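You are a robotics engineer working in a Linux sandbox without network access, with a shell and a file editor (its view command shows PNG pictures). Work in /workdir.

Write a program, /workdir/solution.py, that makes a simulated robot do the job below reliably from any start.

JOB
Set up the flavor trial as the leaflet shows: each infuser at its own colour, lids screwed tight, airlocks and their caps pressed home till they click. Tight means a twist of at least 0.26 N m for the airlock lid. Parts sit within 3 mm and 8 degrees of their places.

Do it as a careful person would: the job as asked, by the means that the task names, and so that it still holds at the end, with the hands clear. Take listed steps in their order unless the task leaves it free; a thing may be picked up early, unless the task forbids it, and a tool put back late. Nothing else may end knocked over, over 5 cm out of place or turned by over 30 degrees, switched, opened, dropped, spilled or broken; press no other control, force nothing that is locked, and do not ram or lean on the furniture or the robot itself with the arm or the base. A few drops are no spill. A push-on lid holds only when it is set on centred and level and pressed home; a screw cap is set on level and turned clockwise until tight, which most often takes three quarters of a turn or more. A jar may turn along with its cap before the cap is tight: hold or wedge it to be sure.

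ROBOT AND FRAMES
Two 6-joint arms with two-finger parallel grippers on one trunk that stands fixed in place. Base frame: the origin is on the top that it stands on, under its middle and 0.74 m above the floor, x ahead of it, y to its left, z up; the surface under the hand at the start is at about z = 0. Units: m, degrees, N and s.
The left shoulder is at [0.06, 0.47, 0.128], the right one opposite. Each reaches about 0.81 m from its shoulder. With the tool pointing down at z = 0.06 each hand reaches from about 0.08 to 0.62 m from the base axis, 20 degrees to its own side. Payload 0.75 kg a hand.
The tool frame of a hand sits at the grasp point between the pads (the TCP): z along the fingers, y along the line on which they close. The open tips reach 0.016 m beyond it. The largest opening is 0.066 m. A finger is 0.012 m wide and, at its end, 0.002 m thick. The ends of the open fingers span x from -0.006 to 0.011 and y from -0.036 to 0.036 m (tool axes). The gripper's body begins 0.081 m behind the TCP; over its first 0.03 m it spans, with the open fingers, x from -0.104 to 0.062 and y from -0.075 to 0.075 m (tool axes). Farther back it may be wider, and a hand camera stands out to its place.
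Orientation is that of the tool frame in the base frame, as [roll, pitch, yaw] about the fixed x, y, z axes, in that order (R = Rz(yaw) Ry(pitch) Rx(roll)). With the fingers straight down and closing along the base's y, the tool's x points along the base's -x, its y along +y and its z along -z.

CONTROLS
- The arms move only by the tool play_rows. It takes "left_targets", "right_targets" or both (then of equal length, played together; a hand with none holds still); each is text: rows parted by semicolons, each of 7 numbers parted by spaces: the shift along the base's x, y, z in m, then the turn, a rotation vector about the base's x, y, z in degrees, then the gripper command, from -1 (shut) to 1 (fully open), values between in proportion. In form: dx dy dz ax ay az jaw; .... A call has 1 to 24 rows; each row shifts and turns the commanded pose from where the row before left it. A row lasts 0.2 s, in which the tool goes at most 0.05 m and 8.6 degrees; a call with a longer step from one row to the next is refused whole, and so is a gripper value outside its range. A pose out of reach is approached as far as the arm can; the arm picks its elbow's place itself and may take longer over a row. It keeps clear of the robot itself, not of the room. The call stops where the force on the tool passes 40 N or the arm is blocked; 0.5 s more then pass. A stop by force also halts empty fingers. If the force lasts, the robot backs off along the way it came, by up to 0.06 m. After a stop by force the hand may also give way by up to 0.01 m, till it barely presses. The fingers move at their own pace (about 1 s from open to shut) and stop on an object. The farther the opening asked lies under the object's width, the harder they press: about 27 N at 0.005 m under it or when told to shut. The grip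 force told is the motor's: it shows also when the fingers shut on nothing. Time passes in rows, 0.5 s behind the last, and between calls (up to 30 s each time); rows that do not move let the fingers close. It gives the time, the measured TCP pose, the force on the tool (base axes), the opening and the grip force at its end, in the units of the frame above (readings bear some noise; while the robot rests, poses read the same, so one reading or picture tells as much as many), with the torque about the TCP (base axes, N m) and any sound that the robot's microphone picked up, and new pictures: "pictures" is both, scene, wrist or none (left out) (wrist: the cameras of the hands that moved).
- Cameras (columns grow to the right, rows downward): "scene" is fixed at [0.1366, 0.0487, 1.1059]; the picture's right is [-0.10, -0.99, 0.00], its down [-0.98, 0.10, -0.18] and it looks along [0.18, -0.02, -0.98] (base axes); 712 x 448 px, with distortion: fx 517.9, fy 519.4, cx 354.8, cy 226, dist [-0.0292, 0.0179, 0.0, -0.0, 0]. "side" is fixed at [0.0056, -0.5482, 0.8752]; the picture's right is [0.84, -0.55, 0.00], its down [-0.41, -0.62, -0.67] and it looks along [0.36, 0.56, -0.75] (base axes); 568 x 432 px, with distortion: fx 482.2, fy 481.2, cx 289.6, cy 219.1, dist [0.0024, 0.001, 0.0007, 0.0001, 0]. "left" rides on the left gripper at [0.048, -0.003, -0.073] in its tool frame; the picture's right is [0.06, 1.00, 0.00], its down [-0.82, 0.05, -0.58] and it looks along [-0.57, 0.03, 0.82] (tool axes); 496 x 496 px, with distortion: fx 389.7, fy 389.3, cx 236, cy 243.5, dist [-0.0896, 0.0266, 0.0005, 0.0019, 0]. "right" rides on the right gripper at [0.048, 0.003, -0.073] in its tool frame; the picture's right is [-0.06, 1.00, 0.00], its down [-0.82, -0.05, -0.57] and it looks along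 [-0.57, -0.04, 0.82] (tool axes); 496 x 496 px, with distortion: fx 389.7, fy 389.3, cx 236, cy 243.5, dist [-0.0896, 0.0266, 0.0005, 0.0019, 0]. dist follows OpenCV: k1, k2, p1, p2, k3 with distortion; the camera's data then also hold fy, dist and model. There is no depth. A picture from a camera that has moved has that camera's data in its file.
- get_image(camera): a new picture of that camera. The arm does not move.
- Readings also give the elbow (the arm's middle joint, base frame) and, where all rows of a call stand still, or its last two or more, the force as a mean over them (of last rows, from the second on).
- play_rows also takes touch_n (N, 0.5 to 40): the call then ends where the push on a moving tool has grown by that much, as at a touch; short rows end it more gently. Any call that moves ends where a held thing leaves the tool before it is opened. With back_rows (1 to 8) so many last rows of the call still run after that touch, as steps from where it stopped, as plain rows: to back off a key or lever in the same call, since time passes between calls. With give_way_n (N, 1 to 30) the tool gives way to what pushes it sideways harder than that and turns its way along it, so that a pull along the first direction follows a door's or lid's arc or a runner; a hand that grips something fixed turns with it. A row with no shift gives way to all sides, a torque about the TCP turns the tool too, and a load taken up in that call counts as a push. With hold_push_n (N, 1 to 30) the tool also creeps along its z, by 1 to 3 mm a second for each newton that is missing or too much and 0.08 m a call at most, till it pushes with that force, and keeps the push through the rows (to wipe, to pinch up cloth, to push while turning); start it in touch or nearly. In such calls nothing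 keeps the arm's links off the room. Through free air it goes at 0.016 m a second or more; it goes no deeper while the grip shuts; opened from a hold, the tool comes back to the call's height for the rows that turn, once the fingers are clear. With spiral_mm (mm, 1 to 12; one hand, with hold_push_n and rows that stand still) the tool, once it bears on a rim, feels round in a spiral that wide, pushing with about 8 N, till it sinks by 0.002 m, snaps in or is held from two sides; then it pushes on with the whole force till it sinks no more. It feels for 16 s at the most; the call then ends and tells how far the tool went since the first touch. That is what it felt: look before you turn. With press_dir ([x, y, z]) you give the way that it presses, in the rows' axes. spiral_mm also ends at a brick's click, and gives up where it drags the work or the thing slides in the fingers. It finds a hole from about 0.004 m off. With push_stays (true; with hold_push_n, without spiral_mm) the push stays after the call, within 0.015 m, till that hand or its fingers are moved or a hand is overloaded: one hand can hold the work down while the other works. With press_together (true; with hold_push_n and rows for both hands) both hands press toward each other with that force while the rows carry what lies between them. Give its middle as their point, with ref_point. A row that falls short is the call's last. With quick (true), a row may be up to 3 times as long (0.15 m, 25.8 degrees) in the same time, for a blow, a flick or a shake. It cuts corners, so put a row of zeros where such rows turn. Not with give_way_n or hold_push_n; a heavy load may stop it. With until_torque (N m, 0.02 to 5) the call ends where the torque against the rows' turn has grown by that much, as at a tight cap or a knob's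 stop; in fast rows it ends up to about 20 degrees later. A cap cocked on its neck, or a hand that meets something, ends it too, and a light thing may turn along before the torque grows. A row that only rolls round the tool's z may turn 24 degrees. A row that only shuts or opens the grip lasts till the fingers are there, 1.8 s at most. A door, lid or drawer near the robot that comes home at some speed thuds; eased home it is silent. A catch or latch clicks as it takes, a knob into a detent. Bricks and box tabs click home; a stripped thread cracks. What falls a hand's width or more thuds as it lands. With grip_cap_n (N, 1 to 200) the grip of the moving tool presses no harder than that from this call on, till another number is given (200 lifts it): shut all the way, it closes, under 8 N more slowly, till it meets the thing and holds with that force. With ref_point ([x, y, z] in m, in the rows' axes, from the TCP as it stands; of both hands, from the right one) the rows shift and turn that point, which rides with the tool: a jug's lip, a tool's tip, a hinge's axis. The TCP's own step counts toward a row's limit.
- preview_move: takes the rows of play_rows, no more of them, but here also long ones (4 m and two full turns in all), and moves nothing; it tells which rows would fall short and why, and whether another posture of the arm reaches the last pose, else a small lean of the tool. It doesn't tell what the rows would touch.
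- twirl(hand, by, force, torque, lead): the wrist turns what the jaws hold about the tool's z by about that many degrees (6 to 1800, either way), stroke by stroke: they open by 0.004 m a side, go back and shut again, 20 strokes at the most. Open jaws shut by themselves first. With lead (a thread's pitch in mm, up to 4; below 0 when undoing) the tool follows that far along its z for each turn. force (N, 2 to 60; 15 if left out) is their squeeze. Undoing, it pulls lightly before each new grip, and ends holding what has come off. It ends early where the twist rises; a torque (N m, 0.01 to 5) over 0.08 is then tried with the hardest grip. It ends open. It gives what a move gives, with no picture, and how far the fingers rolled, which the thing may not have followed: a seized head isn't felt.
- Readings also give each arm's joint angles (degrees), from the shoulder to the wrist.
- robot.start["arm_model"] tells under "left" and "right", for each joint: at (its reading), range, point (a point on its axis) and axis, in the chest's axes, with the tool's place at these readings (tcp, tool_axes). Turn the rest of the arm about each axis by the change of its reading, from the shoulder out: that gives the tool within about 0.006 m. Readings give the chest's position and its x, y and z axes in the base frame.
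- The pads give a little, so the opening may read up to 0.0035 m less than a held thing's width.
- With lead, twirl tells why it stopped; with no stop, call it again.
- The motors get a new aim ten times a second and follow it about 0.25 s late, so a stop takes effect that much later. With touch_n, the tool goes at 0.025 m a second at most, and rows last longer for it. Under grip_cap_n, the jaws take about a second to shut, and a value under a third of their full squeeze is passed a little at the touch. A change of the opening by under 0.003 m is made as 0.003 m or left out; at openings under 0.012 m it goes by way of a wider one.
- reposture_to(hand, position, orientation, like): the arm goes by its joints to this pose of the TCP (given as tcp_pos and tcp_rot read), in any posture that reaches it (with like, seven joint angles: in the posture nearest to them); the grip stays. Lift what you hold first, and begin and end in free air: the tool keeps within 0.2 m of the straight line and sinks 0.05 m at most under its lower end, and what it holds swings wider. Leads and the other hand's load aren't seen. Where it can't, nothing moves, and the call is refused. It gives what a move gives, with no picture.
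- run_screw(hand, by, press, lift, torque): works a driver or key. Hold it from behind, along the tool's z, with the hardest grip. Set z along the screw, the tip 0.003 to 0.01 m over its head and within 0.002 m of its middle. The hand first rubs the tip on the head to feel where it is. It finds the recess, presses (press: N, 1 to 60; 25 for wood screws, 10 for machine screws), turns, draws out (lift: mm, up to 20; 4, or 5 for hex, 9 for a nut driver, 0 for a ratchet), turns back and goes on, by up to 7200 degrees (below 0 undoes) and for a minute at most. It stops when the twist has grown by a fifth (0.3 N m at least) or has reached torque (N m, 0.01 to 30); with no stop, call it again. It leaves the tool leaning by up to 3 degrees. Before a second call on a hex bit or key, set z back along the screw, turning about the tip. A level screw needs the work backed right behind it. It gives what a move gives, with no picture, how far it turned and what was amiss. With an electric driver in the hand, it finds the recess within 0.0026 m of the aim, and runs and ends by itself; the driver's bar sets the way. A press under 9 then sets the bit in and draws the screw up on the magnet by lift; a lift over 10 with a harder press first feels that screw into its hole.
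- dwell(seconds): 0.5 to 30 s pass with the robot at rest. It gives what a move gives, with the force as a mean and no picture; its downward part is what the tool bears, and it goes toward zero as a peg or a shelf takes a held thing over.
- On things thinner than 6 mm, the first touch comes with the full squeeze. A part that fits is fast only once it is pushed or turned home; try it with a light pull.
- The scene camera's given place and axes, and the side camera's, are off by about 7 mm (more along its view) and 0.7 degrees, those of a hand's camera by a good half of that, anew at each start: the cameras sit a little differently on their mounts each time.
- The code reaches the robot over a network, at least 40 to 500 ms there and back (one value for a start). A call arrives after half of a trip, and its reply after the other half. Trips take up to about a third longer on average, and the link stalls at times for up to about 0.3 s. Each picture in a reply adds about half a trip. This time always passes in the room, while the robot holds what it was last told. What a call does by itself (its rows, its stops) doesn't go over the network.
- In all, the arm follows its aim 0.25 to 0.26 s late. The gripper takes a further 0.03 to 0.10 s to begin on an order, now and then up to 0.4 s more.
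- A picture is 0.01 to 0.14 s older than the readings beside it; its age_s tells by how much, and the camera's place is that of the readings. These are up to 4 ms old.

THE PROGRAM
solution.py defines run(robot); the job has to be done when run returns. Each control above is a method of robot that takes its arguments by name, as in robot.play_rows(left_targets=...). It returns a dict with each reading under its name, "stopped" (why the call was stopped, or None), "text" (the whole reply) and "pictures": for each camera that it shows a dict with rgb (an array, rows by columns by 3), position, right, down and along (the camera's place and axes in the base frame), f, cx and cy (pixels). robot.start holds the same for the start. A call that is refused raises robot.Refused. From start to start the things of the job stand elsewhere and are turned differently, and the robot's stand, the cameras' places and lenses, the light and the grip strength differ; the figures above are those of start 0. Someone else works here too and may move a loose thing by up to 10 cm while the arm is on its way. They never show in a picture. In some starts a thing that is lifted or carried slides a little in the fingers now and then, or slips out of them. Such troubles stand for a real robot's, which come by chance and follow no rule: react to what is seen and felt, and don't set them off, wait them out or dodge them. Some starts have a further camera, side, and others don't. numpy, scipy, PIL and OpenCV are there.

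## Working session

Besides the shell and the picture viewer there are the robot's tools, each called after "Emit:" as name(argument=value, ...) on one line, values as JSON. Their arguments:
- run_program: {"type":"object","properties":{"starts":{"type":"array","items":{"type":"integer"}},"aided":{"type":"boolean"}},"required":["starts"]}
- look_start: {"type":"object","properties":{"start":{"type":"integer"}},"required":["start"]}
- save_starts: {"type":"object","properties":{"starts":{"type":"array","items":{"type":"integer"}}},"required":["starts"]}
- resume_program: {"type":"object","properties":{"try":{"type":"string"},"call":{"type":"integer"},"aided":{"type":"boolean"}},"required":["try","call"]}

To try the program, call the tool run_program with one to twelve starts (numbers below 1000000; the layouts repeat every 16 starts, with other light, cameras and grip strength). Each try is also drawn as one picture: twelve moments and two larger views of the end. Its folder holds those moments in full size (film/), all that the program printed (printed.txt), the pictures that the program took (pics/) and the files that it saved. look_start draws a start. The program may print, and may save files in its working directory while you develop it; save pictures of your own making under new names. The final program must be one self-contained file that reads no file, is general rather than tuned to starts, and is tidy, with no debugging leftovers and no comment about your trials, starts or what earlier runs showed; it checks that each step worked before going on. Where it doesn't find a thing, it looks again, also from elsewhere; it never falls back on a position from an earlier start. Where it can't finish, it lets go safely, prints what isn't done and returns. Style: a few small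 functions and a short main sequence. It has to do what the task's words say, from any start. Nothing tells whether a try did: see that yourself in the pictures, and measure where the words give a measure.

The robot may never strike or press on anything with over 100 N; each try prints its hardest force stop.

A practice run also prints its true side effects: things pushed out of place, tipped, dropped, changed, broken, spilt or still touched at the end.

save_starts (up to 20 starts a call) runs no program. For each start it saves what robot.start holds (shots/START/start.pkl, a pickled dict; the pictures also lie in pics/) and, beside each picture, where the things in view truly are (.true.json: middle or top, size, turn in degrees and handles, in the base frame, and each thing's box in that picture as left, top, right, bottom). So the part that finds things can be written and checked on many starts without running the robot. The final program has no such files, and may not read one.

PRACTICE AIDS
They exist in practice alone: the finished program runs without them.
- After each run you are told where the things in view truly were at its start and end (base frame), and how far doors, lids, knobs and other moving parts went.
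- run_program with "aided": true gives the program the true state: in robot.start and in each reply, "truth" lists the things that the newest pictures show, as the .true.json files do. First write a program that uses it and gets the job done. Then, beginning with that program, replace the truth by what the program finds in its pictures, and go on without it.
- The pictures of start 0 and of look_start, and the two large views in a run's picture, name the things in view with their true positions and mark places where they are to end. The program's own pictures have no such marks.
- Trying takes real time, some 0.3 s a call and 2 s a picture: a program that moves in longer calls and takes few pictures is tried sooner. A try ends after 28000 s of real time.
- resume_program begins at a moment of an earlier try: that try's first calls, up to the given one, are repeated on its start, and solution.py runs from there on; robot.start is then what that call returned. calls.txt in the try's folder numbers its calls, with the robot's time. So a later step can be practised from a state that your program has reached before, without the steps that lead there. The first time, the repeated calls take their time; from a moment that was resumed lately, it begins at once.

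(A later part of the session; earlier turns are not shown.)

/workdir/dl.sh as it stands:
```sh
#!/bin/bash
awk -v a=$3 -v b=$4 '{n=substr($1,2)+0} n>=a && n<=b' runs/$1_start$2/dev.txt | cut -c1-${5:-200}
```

```bash
cd /workdir && cat src/45_plan.py src/90_main.py
```

```text
# ---------------------------------------------------------------- choosing how to take and put

STANDOFF = 0.055
TURNS = DEG * np.arange(0, 360, 10)
# How far the hand may lean from a part's axis (degrees), and what that costs.
STANDING_TILTS = {0: 0, -12: 0.2, 12: 0.4, -24: 1, 24: 1.5, -36: 3, 36: 3.5, 46: 6}
LYING_TILTS = {-42: 0, -55: 1, -70: 3, 55: 4, 70: 6, -90: 6, 90: 7, -110: 8, 110: 8, -130: 9, 130: 9}
DETOUR = 7.0
PEEKS = MM * np.array(list(product(range(-130, 60, 10), range(0, 80, 10), (18, 30, 42))))


@dataclass
class Move:
    cost: float
    part: Thing
    slot: int
    arm: Arm = None
    take: np.ndarray = None    # the tool's pose at the part
    opening: float = WIDEST
    direct: bool = False       # whether it goes straight to its slot, without a stop on the table


def grasp_of(kind, tilt, hold):
    """The tool's pose in the frame of a part that it holds."""
    return shift(z=hold) @ leaning(0, tilt * DEG) @ shift(-PAD, 0, -kind.depth)


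def opening_for(kind, gap=0.008):
    return min(2 * (kind.radius + gap), WIDEST)


def peek_pose(kind, grasp):
    """A near pose of the tool, in the frame of the part when home, from which its camera sees past the held part to its place."""
    def pixels(points):
        p = apply(inv(grasp @ CAMERA), points)
        return 50 + 83 * p[..., :2] / p[..., 2:]

    sight = np.ones((100, 100), np.uint8)
    for shape in (kind.outline(), *apply(grasp, finger_outlines(2 * kind.radius))):
        cv2.fillConvexPoly(sight, cv2.convexHull(pixels(shape).astype(np.int32)), 0)
    seen = sample(sight, pixels(ring(GOES_ON.get(kind, JAR).radius, 0)[::2, :3] - PEEKS[:, None])).mean(1)
    return shift(*PEEKS[np.argmin(norm(PEEKS) - 0.2 * seen)]) @ shift(z=kind.entry - kind.seat) @ grasp


def work_cost(bench, arm, poses, opening, solids, bound=np.inf, load=None):
    """What it costs to be at each of these poses, at the last one with a load: strain of the arm and want of room."""
    cost = max(arm.strain(pose) for pose in poses)
    if cost >= bound:
        return np.inf
    balls = [arm.balls(pose, opening) for pose in poses[:-1]] + [arm.balls(poses[-1], opening, load)]
    lowest = min(points[:, 2].min() for points, _ in balls)
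    return cost + excess(-min(bench.room(each, solids, -0.009) for each in balls), -0.012, 0.004) + excess(-lowest, 0, 0.002)


def best_turn(bench, arm, poses_at, opening, solids, turns=TURNS, load=None):
    """The cheapest turn about a part's axis, and its cost. Staying as the hand is now has a small advantage."""
    best = np.inf, None
    for turn in turns:
        poses = poses_at(turn)
        change = min(angle_between(poses[0], arm.pose) / (8 * DEG), 1) * 0.8 + 0.2 * abs(arm.inverse(poses[0])[5]) / np.pi
        cost = change + work_cost(bench, arm, poses, opening, solids, best[0] - change, load)
        best = (cost, turn) if cost < best[0] else best
    return best


def plan(bench, part, slot, direct=False):
    """The best way to take a part that is meant for a slot, or (slot None) for a better place on the table."""
    kind, moves = part.kind, [Move(np.inf, part, slot)]
    around_part, around_place = bench.solids([part, *bench.stack(part.slot)]), bench.solids([part, *bench.stack(slot)])
    standing, upside_down = part.pose[2, 2] > 0.9, part.pose[2, 2] < -0.9
    holds = [kind.hold] * (not upside_down) + [kind.height / 2] * (not standing and not direct)
    for hold, (tilt, awkward), arm in product(holds, (STANDING_TILTS if standing else LYING_TILTS).items(), bench.arms):
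        grasp, takes, awkward = grasp_of(kind, tilt, hold), [], awkward + 8 * (hold != kind.hold)
        if awkward > min(move.cost for move in moves):
            continue
        for opening, cramped in {opening_for(kind, 0.0045): 1.5, opening_for(kind): 0}.items():
            cost, turn = best_turn(bench, arm, lambda t: [part.pose @ spin(t) @ grasp @ shift(z=-z) for z in (0, STANDOFF / 2, STANDOFF)], opening, around_part)
            takes.append((cost + cramped + awkward, opening, turn))
        cost, opening, turn = min(takes)
        if cost < np.inf:
            take = part.pose @ spin(turn) @ grasp
            if slot is not None and hold == kind.hold:
                moves.append(Move(cost + plan_put(bench, arm, kind, grasp, slot, around_place)[0], part, slot, arm, take, opening, True))
            if not direct and part.stops < 8 and not (standing and kind is THERMOMETER):
                moves.append(Move(cost - 0.7 * awkward + DETOUR + part.stops, part, slot, arm, take, opening))
    return min(moves, key=lambda move: move.cost)


def plan_put(bench, arm, kind, grasp, slot, solids):
    tool = shift(z=kind.release - kind.seat) @ grasp
    poses = np.array([tool, tool @ shift(z=-STANDOFF), peek_pose(kind, grasp)])
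    place, load = bench.place(kind, slot), apply(inv(grasp), kind.outline())
    return best_turn(bench, arm, lambda t: place @ spin(t) @ poses, opening_for(kind), solids, load=load)


def plan_stop(bench, arm):
    """Where and how to put the held part down so that it is easy to take on to the holder: the part's pose."""
    part, kind, solids = arm.held, arm.held.kind, bench.solids()
    spots = np.array([(x, y, 0.02) for x in np.arange(0.1, 0.52, 0.02) for y in np.arange(-0.24, 0.25, 0.02)])
    rooms = np.array([min(bench.room((p[None], np.zeros(1)), solids, -1), 0.075) - 0.1 * abs(p[1]) for p in spots])
    options = []
    for _ in range(4):
        at = spots[rooms.argmax()]
        rooms[norm(spots - at) < 0.06] = -1
        for tilt, heading in [(0, 0)] * (0 in kind.tilts) + [(90, heading) for heading in TURNS[::3]]:
            rest = resting(kind, shift(*at[:2]) @ spin(heading), tilt)
            cost, turn = best_turn(bench, arm, lambda t: [rest @ spin(t) @ arm.grasp @ shift(z=-z) for z in (0, STANDOFF)],
                                   opening_for(kind), solids, TURNS[::18] if tilt else TURNS)
            if cost < min([40, *(option[0] for option in options)]):
                onward = plan(bench.foresee(kind), Thing(kind, part.look, rest), WELL if kind is THERMOMETER else 1, direct=True)
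                options.append((cost + min(onward.cost, 40) + 5 * (tilt > min(kind.tilts)), rest @ spin(turn)))
    if not options:
        raise Mishap(f"there is no room to put the {kind.name} down")
    return min(options, key=lambda option: option[0])[1]


def next_move(bench, kind):
    """Pairs the loose parts of a kind with their slots, and gives the easiest of these moves."""
    loose = sorted((part for part in bench.parts if part.kind is kind and part.slot is None), key=lambda part: part.middle()[1, 3])
    free = [slot for slot in ([WELL] if kind is THERMOMETER else range(WELL)) if all(part.kind is not kind for part in bench.stack(slot))]
    slots = [bench.tags.index(part.look) for part in loose] if kind is INFUSER else sorted(free, key=lambda slot: bench.place(kind, slot)[1, 3])
    return min((plan(bench, part, slot) for part, slot in zip(loose, slots)), key=lambda move: move.cost - (move.slot == 1))


# ---------------------------------------------------------------- the job

def prepare(bench):
    """Learns where the things and the hands are."""
    bench.survey()
    calibrate(bench)
    bench.rack.pose = None
    bench.survey()


def locate(bench, part):
    """Has a closer look at a part where the fixed camera leaves a doubt."""
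    if part.kind is THERMOMETER:
        bench.find_thermometer()
    elif part.pose is not None and (part.kind is BODY or part.likeness < 0.55):
        bench.inspect(part, part.pose)
    if part.pose is None:
        bench.search(part)


def clear_away(bench, part):
    """Moves a part aside if it would be hard to get at once the stacks have grown beside it."""
    if part.pose is None:
        bench.search(part)
    later = plan(bench.foresee(part.kind), part, 1).cost
    if later > 12 and later > (move := plan(bench, part, None)).cost + 1:
        carry(bench, move)


def advance(bench, kind):
    """Does the next thing that is left to do for the parts of a kind."""
    parts = [part for part in bench.parts if part.kind is kind and not part.done]
    for part in parts:
        if part.slot is not None:
            return carry(bench, plan(bench, part, part.slot)) if askew(part.pose) else FASTENINGS[kind](bench, part)
        if part.pose is None:
            locate(bench, part)
    if parts:
        carry(bench, next_move(bench, kind))


def free_hands(bench):
    """Puts down what the hands hold after a mishap, and draws them back."""
    for arm in bench.arms:
        part = arm.held
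        if part and part.slot is None and holding(arm):
            put_in(bench, arm, WELL) if part.kind is THERMOMETER else set_down(bench, arm)
        elif part:
            if part.slot is None:
                part.pose = None
            let_go(arm)
        elif not arm.parked:
            arm.relax()
            arm.play(arm.line(arm.pose @ shift(z=-0.03)))


def persist(step, bench, *details):
    """Does a step, again and again till it works. Gives up when too much has gone wrong."""
    for attempt in range(8):
        try:
            if attempt:
                free_hands(bench)
                bench.check_holder()
            return step(bench, *details)
        except (Mishap, bench.robot.Refused) as mishap:
            print("Trying again:", mishap)
    raise Mishap("too much went wrong")


def run(robot):
    bench = Bench(robot)
    try:
        persist(prepare, bench)
        for part in bench.parts[::-1]:
            persist(locate, bench, part)
        for part in bench.parts:
            if part.kind in (LID, BODY, BELL, CAP):
                persist(clear_away, bench, part)
        for kind in ORDER:
            while not all(part.done for part in bench.parts if part.kind is kind):
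                persist(advance, bench, kind)
        print("The flavor trial is set up.")
    except Mishap:
        with suppress(Mishap, robot.Refused):
            free_hands(bench)
        print("Not done:", ", ".join(part.kind.name for part in bench.parts if not part.done))
    for arm in bench.arms:
        bench.park(arm)
```

```bash
cd /workdir && cat src/50_skills.py
```

```text
# ---------------------------------------------------------------- taking and putting

def pick_up(bench, move):
    """Looks at the part from close by till the plan holds, closes on it and checks the grip. Gives the final plan."""
    part, kind = move.part, move.part.kind
    for replans in (2, 1, 0):
        if (arm := move.arm) is None:
            raise Mishap(f"the {kind.name} is out of reach")
        arm.opening, seen = move.opening, part.middle()
        bench.travel(arm, move.take @ shift(z=-STANDOFF))
        if not bench.examine(arm.view(), part, 8):
            raise Mishap(f"the {kind.name} is not where it was")
        if replans:
            move, seen = plan(bench, part, move.slot), part.middle()
        if move.arm is arm and apart(arm.pose, move.take @ shift(z=-STANDOFF)) < 0.015 and angle_between(arm.pose, move.take) < 12 * DEG:
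            break
    arm.opening, short = move.opening, shift(z=kind.hold + kind.depth - kind.height - 0.02)
    line_up(arm, move.take @ short, 1.2 * MM)
    if not bench.examine(arm.view(), part, 3, either_way=True) or angle_between(part.pose, seen) > 12 * DEG:
        raise Mishap(f"the {kind.name} does not lie as it seemed")
    take = shift(*(part.middle() - seen)[:3, 3]) @ move.take
    if apart(take, move.take) > 0.003:
        line_up(arm, take @ short, 1.2 * MM)
    reach_in(arm, take)
    arm.grip(0)
    arm.held, arm.grasp, part.slot = part, squared(inv(part.pose) @ arm.pose), None
    check_grip(arm)
    return move


def line_up(arm, pose, within=0.7 * MM):
    """Brings the tool exactly to a pose close by."""
    arm.aim = arm.q
    arm.go(arm.line(shift(z=0.006) @ pose))
    arm.settle(pose, within)


def reach_in(arm, pose):
    """Brings the open fingers round a part."""
    arm.go(arm.line(pose, 0.01))
    if 0.003 < (inv(arm.pose) @ pose)[2, 3] < 0.008:
        arm.aim = arm.q
        arm.go(arm.line(pose, 0.01))
    if (inv(arm.pose) @ pose)[2, 3] > 0.004:
        arm.blocked()


def untwisted(grasp):
    """The same grasp with the round part turned about its axis so that the fingers close along its y."""
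    return spin(np.pi / 2 - bearing(grasp[:3, 1])) @ grasp


def squared(grasp):
    """The grasp that the pads make of it: they bring the part to their middle, with its axis across their line."""
    grasp = untwisted(grasp)
    return shift(grasp[0, 3], 0, grasp[2, 3]) @ pitch(np.arctan2(grasp[0, 2], grasp[2, 2]))


def holding(arm):
    return 1.4 * arm.held.kind.radius < arm.width < 2 * arm.held.kind.radius + 0.002


def check_grip(arm):
    if not holding(arm):
        raise Slip(f"the {arm.held.kind.name} is not between the fingers as it should be")


def see_held(arm, view):
    """Measures how the part lies in the fingers. Tells whether it is seen there."""
    part, kind = arm.held, IN_HAND.get(arm.held.kind, arm.held.kind)
    check_grip(arm)
    grasp = squared(arm.grasp)
    for slide, swivel in ((2, 7 if part.kind is BODY else 3), (6, 9)):
        found = fit(view, kind.edges, arm.pose @ inv(grasp), spread(slide, 0.7, slide, 0.7, swivel, 0.01), apply(grasp, [PAD, 0, kind.depth]))
        if found.match > kind.least:
            part.pose, arm.grasp = found.pose, untwisted(inv(found.pose) @ arm.pose)
            return True
    return False


def see_place(bench, view, kind, slot):
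    """Measures where a part of this kind has to go: its pose when it is home, or None if that place is not seen."""
    seated = [part for part in bench.parts if part.slot is not None]
    at = np.array([*SLOTS[slot], HOLDER.height])
    found = fit(view.without(seated), HOLDER.edges, bench.holder.pose, spread(3, 3, 1.5, 0.2, 0.2, 0.7), at)
    place = shift(*apply(found.pose, [*SLOTS[slot], kind.seat]))
    if found.match < HOLDER.least or found.seen < 0.07:
        place = bench.place(kind, slot)
        if kind not in GOES_ON:
            return None
    else:
        bench.holder.pose = on_table(found.pose)
    if kind not in GOES_ON:
        return place
    base = next(part for part in bench.stack(slot) if part.kind is GOES_ON[kind])
    found = see_in_stack(view, base.kind, shift(z=base.kind.seat - kind.seat) @ place, 0.8)
    if found is None:
        return None
    base.pose = found.pose
    return shift(z=kind.seat - kind.entry) @ shift(*apply(found.pose, [0, 0, kind.entry - base.kind.seat]))


def see_in_stack(view, kind, pose, rise):
    """Fits a part of a stack, which may have rocked in its pocket. Gives None if it is not there."""
    shape = IN_STACK.get(kind, kind)
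    found = fit(view, shape.edges, pose, spread(1.5, 1.5, rise, 1.5, 1.5, 0.01), UP * (0.03 - kind.seat))
    if kind is BODY and fit(view, CUP.edges, found.pose, spread(0.3, 0.3, 1.2, 0.5, 0.5, 0.01), draws=300).match < CUP.least:
        return None
    return found if found.match > shape.least and found.seen > 0.2 else None


def put_in(bench, arm, slot):
    """Lines the held part up with its place by sight, lowers it into it and lets go."""
    part, kind = arm.held, arm.held.kind
    turn = plan_put(bench, arm, kind, squared(arm.grasp), slot, bench.solids(bench.stack(slot)))[1]
    if turn is None:
        raise Mishap(f"the {kind.name}'s place is out of reach")
    bench.travel(arm, bench.place(kind, slot) @ spin(turn) @ peek_pose(kind, arm.grasp))
    view = arm.view()
    if not see_held(arm, view):
        raise Mishap(f"the {kind.name} is not seen in the fingers")
    seat = see_place(bench, view.without([part], 5), kind, slot)
    if seat is None:
        arm.blocked(f"the {kind.name}'s place is not seen")
    with suppress(Slip):
        feel_in(arm, seat @ spin(turn))
    part.slot, part.pose = slot, seat
    let_go(arm)
    check_seat(arm.view(), part)
    part.done = arm.clicked or kind not in FASTENINGS


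def feel_in(arm, seat):
    """Lowers the held part till it is seen to be in. Where it meets a rim, it hops on along a spiral."""
    kind, first = arm.held.kind, arm.grasp
    for k in range(18):
        if angle_between(arm.grasp, first) > 20 * DEG:
            break
        aside = (0.0005 + 0.009 * kind.hold) * k**0.6
        grasp, seated = arm.grasp, seat @ shift(aside * np.cos(2.4 * k), aside * np.sin(2.4 * k)) @ arm.grasp
        lower(arm, seated, kind)
        if see_held(arm, arm.view()) and apply(inv(seat) @ arm.held.pose, ring(2 * kind.radius, kind.seat)[:, :3])[:, 2].max() < kind.inside:
            return
        arm.aim, arm.grasp = arm.q, grasp
        arm.go(arm.line(shift(z=kind.entry + 0.009 - kind.seat) @ seated))
        see_held(arm, arm.view())
    arm.blocked(f"the {kind.name} does not go in")


def lower(arm, seated, kind):
    """Takes the held part down through the entry of its place in short steps, till it is there or rests on something."""
    def at(height):
        return shift(z=height - kind.seat) @ seated

    arm.clicked, height, free_lag = False, kind.entry + 0.005, np.inf
    line_up(arm, at(height))
    while True:
        lag = (arm.pose - at(height))[2, 3]
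        free_lag = np.clip(lag, 0, free_lag)
        if height + lag < kind.release + 0.001 or lag > free_lag + 0.004:
            return
        height -= 0.0035
        arm.go(arm.line(at(height), 0.003))


def let_go(arm):
    """Eases off, opens and draws back along the fingers."""
    part, arm.held = arm.held, None
    arm.relax()
    arm.grip(opening_for(part.kind))
    if part.kind is LID and part.slot is not None:
        come_off_lid(arm)
    arm.go(arm.line(arm.pose @ shift(z=-STANDOFF)))


def come_off_lid(arm):
    """A lid may cling to one of the open pads and would be lifted with it. Sliding the fingers down a little frees it."""
    aside = 0
    for _ in range(4):
        arm.go(arm.line(shift(z=-0.003) @ arm.forward(arm.aim) @ shift(y=aside / 2)))
        found = fit(arm.view(), LID.edges, shift(z=0.003) @ arm.pose @ inv(squared(arm.grasp)), spread(2, 2.5, 3, 2, 2, 0.01))
        aside = apply(inv(arm.pose) @ found.pose, UP * LID.hold)[1]
        if abs(aside) < 0.0033:
            break


def check_seat(view, part):
    """Makes sure that a part is in its place and stands straight there."""
    kind, seat = part.kind, part.pose
    found = see_in_stack(view, kind, *((shift(z=0.003) @ seat, 3) if kind is LID else (seat, 1.2)))
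    tipped = fit_tipped(view, CLOSE_UP.get(kind, kind), seat)
    if tipped.match > 0.15 + (found.match if found else kind.least) and (askew(tipped.pose) or not found):
        found = tipped
    if found is None:
        part.slot = part.pose = None
        raise Mishap(f"the {kind.name} did not stay in its place")
    part.pose = found.pose
    if askew(part.pose):
        raise Mishap(f"the {kind.name} sits askew")


def set_down(bench, arm):
    """Puts the held part on the table."""
    part, rest = arm.held, plan_stop(bench, arm)
    bench.travel(arm, shift(z=0.025) @ rest @ arm.grasp)
    see_held(arm, arm.view())
    line_up(arm, shift(z=0.01) @ rest @ arm.grasp, 0.002)
    arm.go(arm.line(shift(z=-0.001) @ rest @ arm.grasp, 0.004))
    part.pose, part.stops = rest, part.stops + 1
    let_go(arm)


def carry(bench, move):
    move = pick_up(bench, move)
    if move.direct:
        put_in(bench, move.arm, move.slot)
    else:
        set_down(bench, move.arm)


# ---------------------------------------------------------------- screwing and pressing

TIGHT = 0.3    # N m beyond the friction of wrist and thread; the job asks for 0.26


def stand_over(bench, part, grasps, opening, roll=None):
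    """Brings a hand over a part of a stack and looks at it. Gives the arm, the easiest grasp and the part's pose, taken as upright."""
    solids, place, options = bench.solids(bench.stack(part.slot)), bench.place(part.kind, part.slot), []
    for arm, grasp in product(bench.arms, grasps):
        cost, turn = best_turn(bench, arm, lambda t: [place @ spin(t) @ grasp], opening, solids)
        if turn is not None:
            options.append((cost + 10 * arm.span(place @ spin(turn) @ grasp) + 100 * (1 + grasp[2, 2]), turn, arm, grasp))
    if not options:
        raise Mishap(f"the {part.kind.name} is out of reach")
    _, turn, arm, grasp = min(options, key=lambda option: option[0])
    if roll is not None:
        turn += arm.sign * arm.inverse(place @ spin(turn) @ grasp)[5] - roll
    arm.opening = max(opening, 0.05)
    bench.travel(arm, arm.raised(place @ spin(turn) @ grasp, place[2, 3] + part.kind.height + 0.04))
    part.pose = place
    check_seat(arm.view(), part)
    return arm, grasp, shift(*apply(part.pose, UP * grasp[2, 3])) @ shift(z=-grasp[2, 3]) @ spin(turn)


def screw_down(bench, lid):
    """Runs the lid down its thread in long strokes. To tighten it, the jar is leant till it wedges in its pocket."""
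    running = []
    for finishing in (False, False, True, False, True):
        arm, grasp, pose = stand_over(bench, lid, [shift(z=0.018) @ leaning(0)], WIDEST, -155 * DEG)
        line_up(arm, shift(z=0.02) @ pose @ grasp, 1.2 * MM)
        reach_in(arm, pose @ grasp)
        arm.grip(0, 200 if finishing else 20)
        arm.held, arm.grasp = lid, grasp
        check_grip(arm)
        if finishing:
            lid.done = tighten(arm, pose, bench.holder.pose[:3, 1], np.median(running[:5])) > TIGHT
        else:
            running += [twist(arm, pose, 61 * DEG) for _ in range(5)]
        let_go(arm)
        if lid.done:
            return
    raise Mishap("the lid does not get tight")


def tighten(arm, centre, axis, friction):
    """Leans the stack about an axis, step by step, while turning its lid, and sets it upright again. Gives the largest twist."""
    most = 0
    for lean in np.arange(4.5, 9.1, 0.75) * DEG:
        most = max(most, twist(arm, centre, 7 * DEG, lean * axis) - friction)
        if most > 1.3 * TIGHT:
            break
    twist(arm, centre, 7 * DEG)
    return most


def twist(arm, centre, angle, lean=np.zeros(3)):
    """Turns the held lid clockwise, bearing on it lightly, with its stack leant by a rotation vector. Gives the wrist's torque."""
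    upright = shift(*centre[:2, 3], arm.pose[2, 3]) @ leaning(bearing(-arm.forward(arm.aim)[:3, 0]) - angle)
    q = arm.inverse(motion(np.r_[0, 0, 0, lean], np.r_[centre[:2, 3], 0.02]) @ upright) + arm.leaning_on(5 * -UP)
    arm.go([np.r_[q[:5], roll] for roll in np.linspace(arm.aim[5], q[5], int(angle / (6.5 * DEG)) + 2)[1:]])
    return -arm.pose[:3, 2] @ arm.reply[arm.name + "_moment"]


def press_home(bench, part):
    """Presses straight down, harder and harder, till the part snaps in. A body is pressed on the tube in its mouth."""
    opening, sunk = (0.0, 0.006) if part.kind is BODY else (0.012, 0)
    tips = [shift(z=part.kind.height - sunk) @ leaning(0, tilt * DEG) @ shift(-PAD, 0, -0.015) for tilt in (0, -8, 8)]
    arm, grasp, pose = stand_over(bench, part, tips, opening)
    arm.grip(opening)
    arm.clicked = False
    line_up(arm, shift(z=sunk + 0.005) @ pose @ grasp)
    arm.go(arm.line(shift(z=0.001) @ pose @ grasp, 0.004))
    for force in range(8, 50, 5):
        rise = (arm.pose - pose @ grasp)[2, 3]
        if rise < -0.006 or arm.play([arm.inverse(shift(z=rise) @ pose @ grasp) + arm.leaning_on(force * -UP)] * 2) or arm.clicked:
            break
    part.done = arm.clicked
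    arm.relax()
    arm.go(arm.line(shift(z=sunk + 0.02) @ arm.pose))
    if not part.done:
        raise Mishap(f"the {part.kind.name} did not click")


FASTENINGS = {LID: screw_down, BODY: press_home, CAP: press_home}
```

```bash
cd /workdir && cat ff.sh && ls runs | tail -14 && grep -n "Trying again\|Not done\|DROP\|drop" runs/051_start154/dev.txt runs/051_start154/printed.txt 2>/dev/null | cut -c1-200 | head -50
```

```text
#!/bin/bash
# ff.sh RUN START from to [width] : the log without routine lines
./dl.sh $1 $2 $3 $4 ${5:-150} | grep -v "fit refine\|fit accept\|check_holder\|spot -> holder\|<genexpr>\|=== recover\|=== advance"
050_start141
050_start142
051_start144
051_start145
051_start146
051_start147
051_start148
051_start149
051_start150
051_start152
051_start154
051_start155
051_start158
051_start159
runs/051_start154/dev.txt:82:[86] DROP PLAN [('infuser', 0), ('airlock bell', 1), ('airlock body', 2)]
runs/051_start154/dev.txt:144:[198] DROPPED infuser [299.3 190.  164.2]
runs/051_start154/dev.txt:145:[198] !!! MISHAP dropped on purpose
runs/051_start154/dev.txt:500:[946] DROPPED airlock body [157.8 -33.1 160.9]
runs/051_start154/dev.txt:501:[946] !!! MISHAP dropped on purpose
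runs/051_start154/dev.txt:601:[1122] DROPPED airlock bell [285.7   7.9 230.2]
runs/051_start154/dev.txt:602:[1122] !!! MISHAP dropped on purpose
runs/051_start154/printed.txt:1:Trying again: a part slipped out of the left hand
runs/051_start154/printed.txt:2:Trying again: dropped on purpose
runs/051_start154/printed.txt:3:Trying again: the hand has met something
runs/051_start154/printed.txt:4:Trying again: the airlock body does not go in
runs/051_start154/printed.txt:5:Trying again: dropped on purpose
runs/051_start154/printed.txt:6:Trying again: dropped on purpose
runs/051_start154/printed.txt:7:Trying again: the hand has met something
runs/051_start154/printed.txt:8:Trying again: the hand has met something
runs/051_start154/printed.txt:9:Trying again: the hand has met something
runs/051_start154/printed.txt:10:Trying again: the hand has met something
runs/051_start154/printed.txt:11:Trying again: the hand has met something
runs/051_start154/printed.txt:12:Trying again: the hand has met something
runs/051_start154/printed.txt:13:Trying again: the hand has met something
```

```bash
cd /workdir && cat dev/log.py; cat dev/drop.py
```

```text
# ======================= dev layer (never in the final program)
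import pickle as _pk, os as _os, time as _time, traceback as _tb, json as _json, sys as _sys
np.set_printoptions(suppress=True, precision=1, linewidth=220)
class _D: n = 0; truth = []; fits = []; ov = {}; robot = None; t = 0; bench = None; log = None
_CFG = _json.load(open('/workdir/dev/cfg.json'))
def say(*a):
    if _D.log is None: _D.log = open('dev.txt', 'w')
    print('[%d]' % _D.n, *a, file=_D.log, flush=True)
class Recorder:
    def __init__(s, robot): s._r = robot; s.start = robot.start; s.Refused = robot.Refused
    def __getattr__(s, name):
        f = getattr(s._r, name)
        def g(**kw):
            o = f(**kw); _D.n += 1; _D.t = o.get('t', _D.t)
            if o.get('truth'): _D.truth = o['truth']
            for p in (o.get('pictures') or {}).values(): p['n'] = _D.n
            h = [l for l in o['text'].splitlines() if l.startswith('heard')]
            if h: say('   HEARD', h)
            u = [l for l in o['text'].splitlines() if not re.match(r'(t|.*joints allow.*|left_.*|right_.*|chest.*|heard.*|stopped.*|truth.*):', l)]
            if u and name == 'play_rows' and not o.get('stopped') and u != getattr(_D, 'u', None): say('   TEXT', str(u)[:250]); _D.u = u
            if o.get('stopped'): say('   STOPPED', o['stopped'][:150])
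            if _D.bench is not None and name != 'get_image':
                nm = 'left' if 'left_targets' in kw or kw.get('hand') == 'left' else 'right'; P = np.array(o[nm + '_tcp_pos']); fr = _sys._getframe(1); ch = []
                while fr and len(ch) < 4: ch.append(fr.f_code.co_name); fr = fr.f_back; ch = [c for c in ch if c not in ('play', '_play2', 'go', '_go2', 'g')]
                T = sorted((t for t in _D.truth if norm(np.array(t['centre'][:2]) - P[:2]) < .05), key=lambda t: -t['centre'][2])[:3]
                if not hasattr(_D, 'cl'): _D.cl = open('calls.log', 'w')
                print(_D.n, nm[0], '<'.join(ch[:2]), (P * 1000).round(1), 'F', np.array(o[nm + '_ft_force']), 'w %.1f' % (o[nm + '_grip_width'] * 1000), *['%s%s/%s/%.0f' % (t['name'].split()[-1][:3], [round(v * 1000) for v in t['centre']], t['tilt'], t['yaw']) for t in T], file=_D.cl, flush=True)
            return o
        return g
def _true(name, at):
    T = [t for t in _D.truth if name.split()[-1] in t['name'] and ('holder' in name) == ('holder' in t['name'])]
    return min(T, key=lambda t: norm(np.array(t['centre']) - at), default=None)
_fit = fit
def fit(view, edges_for, pose, sigma, pivot=np.zeros(3), draws=4000):
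    f = _fit(view, edges_for, pose, sigma, pivot, draws); kind = getattr(edges_for, '__self__', None); n = view.picture.get('n', 0); who = _sys._getframe(1).f_code.co_name
    if who in ('refit', 'see_in_stack', '<genexpr>', 'fit_tipped'): who = _sys._getframe(2).f_code.co_name
    if n not in _D.ov: _D.ov = {n: view.rgb[..., ::-1].copy()}; _os.makedirs('ov', exist_ok=True); _pk.dump(dict(view.picture, rgb=cv2.imencode('.png', view.rgb)[1]), open('ov/%04d.pic' % n, 'wb'))
    uv, _, seen = view.lay(edges_for((inv(f.pose) @ view.pose)[:3, 3]), f.pose); im = _D.ov[n]
    for p, s in zip(uv, seen):
        if abs(p).max() < 5000: cv2.circle(im, (int(round(p[0])), int(round(p[1]))), 1, ((0, 255, 0) if f.match > getattr(kind, 'least', .3) else (0, 0, 255)) if s else (128, 128, 128), -1)
    cv2.imwrite('ov/%04d.jpg' % n, im[::-1, ::-1] if im.shape[0] == im.shape[1] else im)
    txt = ''; t = None
    if kind is not None:
        c = apply(f.pose, [0, 0, kind.height / 2]); t = _true(kind.name, c)
        txt = 'moved %s' % ((c - apply(pose, [0, 0, kind.height / 2])) * 1000) + (' tilt %.1f' % (np.arccos(min(f.pose[2, 2], 1)) / DEG))
        if t and norm(c - t['centre']) < .05: txt += ' | err %s tilt %s' % ((c - t['centre']) * 1000, t['tilt'])
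    _D.fits.append(dict(n=n, who=who, kind=getattr(kind, 'name', None), cam=view.pose, open=cv2.imencode('.png', view.open)[1], prior=pose, sigma=sigma, pivot=pivot, pose=f.pose, match=f.match, truth=t))
    if who != '<genexpr>' or f.match > .45: say('  fit', who, getattr(kind, 'name', 'fingers').split()[-1], '%.2f/%.2f' % (f.match, f.seen), txt)
    return f
def _wrap(name, before=None, after=None):
    f = globals()[name]
    def g(*a, **k):
        if before: say(name, before(*a, **k))
        r = f(*a, **k)
        if after: say(name, '->', after(r, *a, **k))
        return r
    globals()[name] = g
    for k in FASTENINGS:
        if FASTENINGS[k] is f: FASTENINGS[k] = g
def _mv(m):
    if m.arm is None: return 'none'
    g = untwisted(inv(m.part.pose) @ m.take)
    return '%s %s slot %s tilt %.0f head %.0f open %.0f cost %.1f turn %s at %s' % (m.part.kind.name, m.arm.name, m.slot, np.arctan2(g[0, 2], -g[2, 2]) / DEG, bearing(-m.take[:3, 0]) / DEG, m.opening * 1000, m.cost, m.direct, m.part.middle()[:3, 3] * 1000)
def _T(at):
    L = _true('lid', at); J = _true('jar', at - [0, 0, .05]); H = _true('holder', at)
    if not (L and J and H): return ''
    return '| lid %s/%s rel %.0f jar %.0f holder %s %.0f' % ([round(v * 1000) for v in L['centre']], L['tilt'], (L['yaw'] - J['yaw']) % 360, J['yaw'], [round(v * 1000) for v in H['centre'][:2]], H['yaw'])
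def _st(a): r = a.reply; return 'F %s Mz %.2f w %.1f g %.0f' % (np.array(r[a.name + '_ft_force']), r[a.name + '_moment'][2], a.width * 1000, r[a.name + '_gripper_force'])
_wrap('pick_up', lambda b, m: _mv(m), lambda r, b, m: _mv(r) + ' ' + _st(r.arm) + ' grasp off %s' % ((inv(r.arm.grasp) @ shift(z=r.part.kind.hold))[:3, 3] * 1000))
_wrap('reach_in', None, lambda r, a, p: '%s %s' % ((inv(p) @ a.pose)[:3, 3] * 1000, _st(a)))
_wrap('lower', None, lambda r, a, s, k: '%s %s' % (r, ' '.join(_D.trace[-12:])))
_wrap('twist', None, lambda r, a, c, an, l=np.zeros(3): '%.2f lean %.1f q6 %.0f off %s z %.1f %s %s' % (r, norm(l) / DEG, a.sign * a.q[5] / DEG, (a.pose - c)[:2, 3] * 1000, a.pose[2, 3] * 1000, _st(a), _T(c[:3, 3])))
for _n in ('screw_down', 'press_home'): _wrap(_n, lambda b, p: '%s slot %s' % (p.kind.name, p.slot))
_wrap('spot', None, lambda r, v, t, *a: '%s %.2f %s%s' % (t.kind.name, r[0], r[1][:2, 3] * 1000, ' fallen' if a and a[0] else ''))
_wrap('set_down', lambda b, a: a.held.kind.name)
_play = Arm.play; _D.trace = []
def _play2(s, path, **kw):
    r = _play(s, path, **kw); who = _sys._getframe(1).f_code.co_name; up = 2 + (_sys._getframe(2).f_code.co_name == '_go2'); who2 = _sys._getframe(up).f_code.co_name if who == 'go' else who
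    e = (s.pose - s.forward(path[-1]))[:3, 3] * 1000
    if r == 'fell short': say('   FELL SHORT', who2, e)
    if who2 == 'line_up': _D.trace = []
    if who2 == 'settle' and _sys._getframe(up + 2).f_code.co_name == 'lower': _D.trace.append('s(%.1f,%.1f,%.1f)' % tuple(e))
    if who2 == 'lower':
        _D.trace.append('%.0f(%.1f,%.1f,%.1f|%.0f)' % (_sys._getframe(up).f_locals['height'] * 1000, *e, s.reply[s.name + '_ft_force'][2]))
    if who2 == 'press_home': L = _sys._getframe(up if who == 'go' else 1).f_locals; say('   press', L.get('force'), (s.pose - L['pose'] @ L['grasp'])[:3, 3] * 1000, _st(s))
    return r
Arm.play = _play2
def _dump(bench):
    rs = bench.robot; bench.robot = None
    for a in bench.arms: a.robot = None
    keep = [a.reply for a in bench.arms]
    for a in bench.arms: a.reply = {k: v for k, v in a.reply.items() if k != 'pictures'}
    st = dict(arms=[dict(vars(a)) for a in bench.arms], bench={k: v for k, v in vars(bench).items() if k not in ('arms', 'parts', 'holder', 'rack', 'thermometer', 'tried')},
              things=[{k: v for k, v in vars(t).items() if k != 'kind'} for t in [bench.holder, bench.rack, *bench.parts]])
    st['bench']['clutter'] = bench.clutter.astype(np.float16)
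    st['bench']['bare'] = (dict(bench.bare.picture, rgb=cv2.imencode('.png', bench.bare.rgb)[1]), bench.bare.pose, cv2.imencode('.png', bench.bare.open)[1])
    _os.makedirs('st', exist_ok=True); _pk.dump(st, open('st/%d.pkl' % _D.n, 'wb'))
    bench.robot = rs
    for a, r in zip(bench.arms, keep): a.robot = rs; a.reply = r
def _step(f):
    def g(bench, *a):
        if f.__name__ == 'advance':
            _dump(bench); say('=== advance', a[0].name, 't %.0f' % _D.t)
            if a[0].name == _CFG.get('stop_at'): raise KeyboardInterrupt
        elif f.__name__ in ('locate', 'clear_away') and getattr(_D, 'resumed', 0) and _sys._getframe(1).f_code.co_name == 'persist': return
        elif f.__name__ == 'free_hands': say('=== recover')
        try: f(bench, *a)
        except (Mishap, bench.robot.Refused) as m:
            if _sys._getframe(1).f_code.co_name == 'persist':
                say('!!! MISHAP', m); _D.mishaps = getattr(_D, 'mishaps', 0) + 1
                if _D.mishaps >= _CFG.get('mishaps', 3): raise KeyboardInterrupt
            raise
    return g
_prepare = prepare
def prepare(bench):
    _D.bench = bench
    if bench.robot.start.get('t', 0) < 1 : return _prepare(bench)
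    _D.resumed = 1
    run_dir, _D.n = _CFG['resume']; st = _pk.load(open('/workdir/runs/%s/st/%d.pkl' % (run_dir, _D.n), 'rb'))
    for a, d in zip(bench.arms, st['arms']): vars(a).update(d, robot=bench.robot)
    vars(bench).update(st['bench'], robot=bench.robot); bench.clutter = bench.clutter.astype(np.float32)
    p, c, o = bench.bare; bench.bare = View(dict(p, rgb=cv2.imdecode(p['rgb'], 1)), c); bench.bare.open = cv2.imdecode(o, 0)
    for t, d in zip([bench.holder, bench.rack, *bench.parts], st['things']): vars(t).update(d)
advance, locate, clear_away, free_hands, prepare = map(_step, (advance, locate, clear_away, free_hands, prepare))
_init = Arm.__init__
def _init2(s, robot, name):
    if robot.start.get('t', 0) >= 1 or 'arm_model' not in robot.start:
        class R: start = _pk.load(open('/workdir/shots/0/start.pkl', 'rb'))
        _init(s, R, name); s.robot = robot
    else: _init(s, robot, name)
Arm.__init__ = _init2
_run = run
def run(robot):
    t0 = _time.time()
    try: _run(Recorder(robot))
    except KeyboardInterrupt: pass
    except Exception: say(_tb.format_exc()); print(_tb.format_exc()[-900:])
    finally:
        _pk.dump(_D.fits, open('fits.pkl', 'wb')); say('END t %.0f real %.0f cpu %.0f mem %.0f' % (_D.t, _time.time() - t0, _time.process_time(), __import__('resource').getrusage(0).ru_maxrss / 1e3))
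# ---- rehearsal of the recovery: the hand is opened on its way
_go = Arm.go; _D.plan = None; _D.count = {}
def _go2(s, path):
    f = _sys._getframe(1)
    if s.held and f.f_code.co_name == 'travel' and f.f_back.f_code.co_name == 'put_in' and len(path) > 4:
        if _D.plan is None:
            _D.rng = np.random.default_rng(int(s.robot.start['pictures']['scene']['rgb'].sum()))
            ks = _D.rng.choice(7, _CFG.get('drops', 3), replace=False, p=np.array([3, 3, 3, 3, 3, 3, 2]) / 20)
            _D.plan = {(ORDER[k], _D.rng.integers(3) * (k < 6)) for k in ks}; say('DROP PLAN', [(k.name, int(n)) for k, n in _D.plan])
        k = s.held.kind; n = _D.count[k] = _D.count.get(k, -1) + 1
        if (k, n) in _D.plan:
            _go(s, path[:max(2, int(len(path) * _D.rng.uniform(.1, .7)))]); s.grip(WIDEST); s.play([s.aim] * 5)
            say('DROPPED', k.name, s.pose[:3, 3] * 1000); raise Slip('dropped on purpose')
    return _go(s, path)
Arm.go = _go2
```

```bash
cd /workdir && ./ff.sh 051 154 1200 1500 170 | cut -c1-170 | head -90
```

```text
[1201]   fit examine bell 0.62/1.00 moved [-2.4 -0.6 -0.5] tilt 90.0 | err [5.4 1.1 0.1] tilt 89
[1206]   fit examine bell 0.62/1.00 moved [0.6 0.3 0.2] tilt 90.0 | err [6.1 1.4 0.3] tilt 89
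[1206]   fit examine bell 0.50/1.00 moved [-0.8  0.6  0.9] tilt 93.7 | err [5.3 2.  1.2] tilt 89
[1208] !!! MISHAP the hand has met something
[1214] pick_up airlock bell left slot 0 tilt 90 head -141 open 37 cost 17.0 turn True at [241.1 -15.6  10.3]
[1218]   fit examine bell 0.62/1.00 moved [-1.9 -2.3 -1.5] tilt 90.0 | err [ 4.2 -0.9 -1.2] tilt 89
[1224]   fit examine bell 0.61/1.00 moved [-0.   0.8  0.6] tilt 88.4 | err [ 4.2 -0.1 -0.6] tilt 89
[1224]   fit examine bell 0.68/1.00 moved [-0.1 -0.1 -0.1] tilt 91.8 | err [ 4.1 -0.1 -0.8] tilt 89
[1226] !!! MISHAP the hand has met something
[1232] pick_up airlock bell left slot 0 tilt -70 head 39 open 30 cost 19.5 turn True at [239.2 -17.1   9.4]
[1236]   fit examine bell 0.74/1.00 moved [1.8 0.2 2. ] tilt 87.1 | err [6.  0.2 1.4] tilt 89
[1243]   fit examine bell 0.53/1.00 moved [-3.2  1.  -0.9] tilt 89.6 | err [2.9 1.2 0.4] tilt 89
[1249]   fit examine bell 0.56/1.00 moved [ 0.4 -0.8 -1.7] tilt 88.5 | err [ 3.2  0.4 -1.2] tilt 89
[1249]   fit examine bell 0.62/1.00 moved [ 0.  -0.2 -0.2] tilt 91.7 | err [ 3.2  0.3 -1.4] tilt 89
[1250] !!! MISHAP the hand has met something
[1256] pick_up airlock bell left slot 0 tilt -70 head 38 open 30 cost 18.7 turn True at [238.2 -16.6   8.8]
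[1260]   fit examine bell 0.72/1.00 moved [2.6 0.  2.5] tilt 87.1 | err [5.9 0.4 1.2] tilt 89
[1263]   fit examine bell 0.67/1.00 moved [-1.7 -0.4 -0.5] tilt 90.1 | err [4.2 0.  0.8] tilt 89
[1270]   fit examine bell 0.56/1.00 moved [-0.1  1.5 -0.3] tilt 90.3 | err [4.1 1.5 0.4] tilt 89
[1276]   fit examine bell 0.58/1.00 moved [ 0.7  0.5 -0.1] tilt 90.3 | err [4.8 2.  0.4] tilt 89
[1276]   fit examine bell 0.44/1.00 moved [-0.1  0.1  1. ] tilt 94.0 | err [4.7 2.1 1.3] tilt 89
[1278] !!! MISHAP the hand has met something
[1284] pick_up airlock bell left slot 0 tilt -70 head 38 open 30 cost 18.8 turn True at [239.8 -15.   10.4]
[1288]   fit examine bell 0.72/1.00 moved [ 0.9 -2.   1.3] tilt 87.1 | err [5.7 0.  1.6] tilt 89
[1291]   fit examine bell 0.68/1.00 moved [-1.  -1.2 -0.2] tilt 90.1 | err [ 4.7 -1.2  1.4] tilt 89
[1298]   fit examine bell 0.65/1.00 moved [-2.3  1.2 -1.5] tilt 90.2 | err [ 2.5 -0.1 -0.1] tilt 89
[1303]   fit examine bell 0.62/1.00 moved [0.4 0.1 0.1] tilt 89.9 | err [2.9 0.  0. ] tilt 89
[1303]   fit examine bell 0.54/1.00 moved [-0.6  0.2  0.5] tilt 90.8 | err [2.3 0.2 0.5] tilt 89
[1305] !!! MISHAP the hand has met something
[1311] pick_up airlock bell left slot 0 tilt -70 head 39 open 30 cost 20.6 turn True at [237.9 -17.   10. ]
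[1315]   fit examine bell 0.70/1.00 moved [ 3.6  1.3 -0.9] tilt 90.9 | err [ 6.5  1.3 -0.9] tilt 89
[1321]   fit examine bell 0.72/1.00 moved [-0.2 -0.6  2.9] tilt 87.5 | err [6.2 0.7 2. ] tilt 89
[1321]   fit examine bell 0.52/1.00 moved [-0.3 -0.2  0.3] tilt 92.7 | err [5.9 0.5 2.3] tilt 89
[1323] !!! MISHAP the hand has met something
[1329] pick_up airlock bell left slot 0 tilt 55 head -129 open 37 cost 14.9 turn True at [241.2 -16.3  12. ]
[1333]   fit examine bell 0.67/1.00 moved [-1.8 -1.  -1.4] tilt 90.0 | err [ 4.5 -0.3  0.6] tilt 89
[1339]   fit examine bell 0.73/1.00 moved [-0.  -0.4  0.1] tilt 90.2 | err [ 4.5 -0.8  0.7] tilt 89
[1339]   fit examine bell 0.63/1.00 moved [-0.2 -0.1  0.3] tilt 90.3 | err [ 4.3 -0.8  1. ] tilt 89
[1341] reach_in -> [ 0.2  0.5 -1.1] F [-2.  -1.   4.7] Mz 0.06 w 31.0 g 0
[1342] pick_up -> airlock bell left slot 0 tilt 55 head -134 open 30 cost 19.4 turn True at [239.5 -17.8  10.7] F [-0.9  2.3  3. ] Mz 0.01 w 19.9 g 18 grasp off [ 2.8  0.
[1346]   fit see_held bell 0.82/0.68 moved [-0.3 -0.5  0.3] tilt 2.1 | err [3.4 0.6 1.1] tilt 1
[1346]   fit see_place holder 0.00/0.00 moved [0. 0. 0.] tilt 0.0 | err [3.2 1.1 0. ] tilt 0
[1346]   fit see_place body 0.63/0.45 moved [-0.1 -0.2  0.4] tilt 0.1
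[1346]   fit see_place body 0.63/0.81 moved [-0.  -0.   0.1] tilt 0.2
[1357] lower -> None s(1.4,-0.9,0.0) s(-1.7,-0.0,0.9) s(1.7,-0.5,1.3) s(-0.7,0.2,-2.2) 176(-0.5,-0.5,-0.3|4) 173(-1.2,0.0,-1.3|4) 169(-1.7,-0.0,-0.9|4) 166(-1.7,-0.1,-2.1
[1358]   fit see_held bell 0.65/0.68 moved [-0.1 -0.4  0. ] tilt 0.6 | err [3.1 0.5 1.3] tilt 3
[1362]   fit check_seat bell 0.72/0.73 moved [-4.1 -1.7 -0.4] tilt 1.9 | err [ 2.1 -0.4 -0.3] tilt 0
[1362]   fit check_seat bell 0.73/0.75 moved [-2.9 -0.5 -4.9] tilt 2.7 | err [ 3.4  0.8 -0.8] tilt 0
[1362] pick_up airlock cap left slot 1 tilt -12 head -80 open 58 cost 2.2 turn True at [152.   70.    5.6]
[1366]   fit examine cap 0.80/1.00 moved [-1.1  1.7  3. ] tilt 0.0 | err [ 3.9 -0.3  2.7] tilt 0
[1371]   fit examine cap 0.74/1.00 moved [-0.   0.2 -0.2] tilt 0.0 | err [ 3.9 -0.2  2.4] tilt 0
[1371]   fit examine cap 0.45/1.00 moved [ 0.  -0.5 -2.8] tilt 180.0 | err [ 3.9 -0.7 -0.4] tilt 0
[1372] reach_in -> [ 0.1 -0.8 -0.3] F [ 0.9 -1.4  3.6] Mz -0.04 w 57.8 g 0
[1373] pick_up -> airlock cap left slot 1 tilt -12 head -80 open 58 cost 1.2 turn True at [150.9  71.8   8.4] F [-0.4  1.8  3.3] Mz -0.04 w 41.3 g 19 grasp off [2.8 0.  9
[1377]   fit see_held cap 0.76/0.78 moved [ 0.2  0.4 -1.2] tilt 3.6 | err [3.6 1.  1. ] tilt 0
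[1377]   fit see_place holder 0.66/0.10 moved [-0.2 -0.4 -0.5] tilt 0.0 | err [ 2.9  0.7 -0.5] tilt 0
[1377]   fit see_place body 0.46/0.92 moved [-0.3  0.8  1.5] tilt 0.5 | err [3.1 1.1 0.9] tilt 0
[1377]   fit see_place body 0.57/1.00 moved [-0.1  0.   0.4] tilt 0.4 | err [3.  1.1 1.4] tilt 0
[1386] lower -> None s(2.3,1.1,-0.3) s(2.0,-1.1,1.1) s(0.1,-1.2,2.0) s(-0.7,0.1,-0.8) 176(-0.8,-0.4,0.4|4) 173(-0.5,-0.8,0.6|4) 169(-0.6,-0.5,0.3|3) 166(-0.3,-1.0,1.5|10)
[1387]   fit see_held cap 0.78/0.76 moved [0.2 0.1 0.5] tilt 2.1 | err [4.2 2.2 0.7] tilt 1
[1391]   fit check_seat cap 0.74/1.00 moved [0.3 0.1 1.6] tilt 0.1 | err [3.7 1.2 1.2] tilt 0
[1391]   fit check_seat cap 0.77/1.00 moved [ 0.3  0.  -1.7] tilt 1.4 | err [3.7 1.1 1.9] tilt 0
[1391] press_home airlock cap slot 1
[1394]   fit check_seat cap 0.58/1.00 moved [ 1.2 -1.1  1.9] tilt 0.6 | err [ 4.5 -0.8  0.6] tilt 0
[1394]   fit check_seat cap 0.71/1.00 moved [ 1.2 -0.6 -1.9] tilt 4.1 | err [ 4.6 -0.3  0.8] tilt 0
[1401]    press None [-0.7 -0.4  1.5] F [ 10.4 -11.8   4.8] Mz -0.14 w 11.3 g 0
[1402]    press 8 [-1.3 -0.3  0.6] F [0.  2.2 7.6] Mz -0.03 w 11.3 g 0
[1403]    HEARD ['heard: snap']
[1403]    press 13 [-1.1 -0.5 -0.6] F [ 2.9 -4.2 18.2] Mz -0.05 w 11.3 g 0
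[1405]    press 13 [-1.8 -0.3 21.7] F [-9.  13.4 -6.4] Mz -0.03 w 11.3 g 0
[1405] pick_up airlock cap left slot 0 tilt 0 head -70 open 58 cost 0.9 turn True at [253.  151.9   7.1]
[1408]   fit examine cap 0.73/1.00 moved [ 1.  -1.1 -1.2] tilt 0.1
[1413]   fit examine cap 0.63/1.00 moved [0.1 0.5 0. ] tilt 0.1
[1413]   fit examine cap 0.42/1.00 moved [-0.5  0.1 -0.3] tilt 179.8
[1414] reach_in -> [ 2.3 -1.5  1.2] F [1.3 0.8 7.1] Mz -0.14 w 57.8 g 0
[1415] pick_up -> airlock cap left slot 0 tilt 0 head -70 open 58 cost 0.1 turn True at [254.1 151.3   5.9] F [ 1.6 -1.7  5.5] Mz -0.01 w 40.8 g 19 grasp off [0.7 0.  9.3
[1418]   fit see_held cap 0.68/0.71 moved [-0.4  0.2 -0. ] tilt 2.4
[1418]   fit see_place holder 0.70/0.10 moved [-0.2  0.  -1.4] tilt 0.0 | err [ 2.8  0.7 -1.4] tilt 0
[1418]   fit see_place body 0.41/0.88 moved [-0.5 -0.8  1.7] tilt 0.5
[1418]   fit see_place body 0.48/0.93 moved [0.1 0.1 0.8] tilt 0.4
[1425] lower -> None s(1.5,3.1,2.5) s(0.7,-1.7,0.8) s(0.1,0.1,-1.3) 176(-0.5,0.2,-0.2|3) 173(-1.2,-0.0,-0.9|4) 169(-1.1,-0.2,-1.5|5)
[1426]   fit see_held cap 0.76/0.75 moved [-0.1 -0.3 -0.6] tilt 0.6
[1430]   fit check_seat cap 0.68/1.00 moved [ 0.8 -0.2 -0.5] tilt 0.4
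[1430]   fit check_seat cap 0.77/1.00 moved [ 0.1  0.7 -2.4] tilt 8.5
[1430] press_home airlock cap slot 0
[1433]   fit check_seat cap 0.73/1.00 moved [-0.3 -1.3  0.2] tilt 0.6
[1433]   fit check_seat cap 0.76/1.00 moved [-0.4 -0.9 -3.4] tilt 4.6
[1440]    press None [-0.1 -1.4  1.8] F [ 3.4 -1.5  5.9] Mz -0.12 w 11.5 g 0
[1441]    press 8 [-0.2 -1.5  1.6] F [-1.3  1.9 12.8] Mz -0.05 w 11.5 g 0
[1442]    HEARD ['heard: snap']
```

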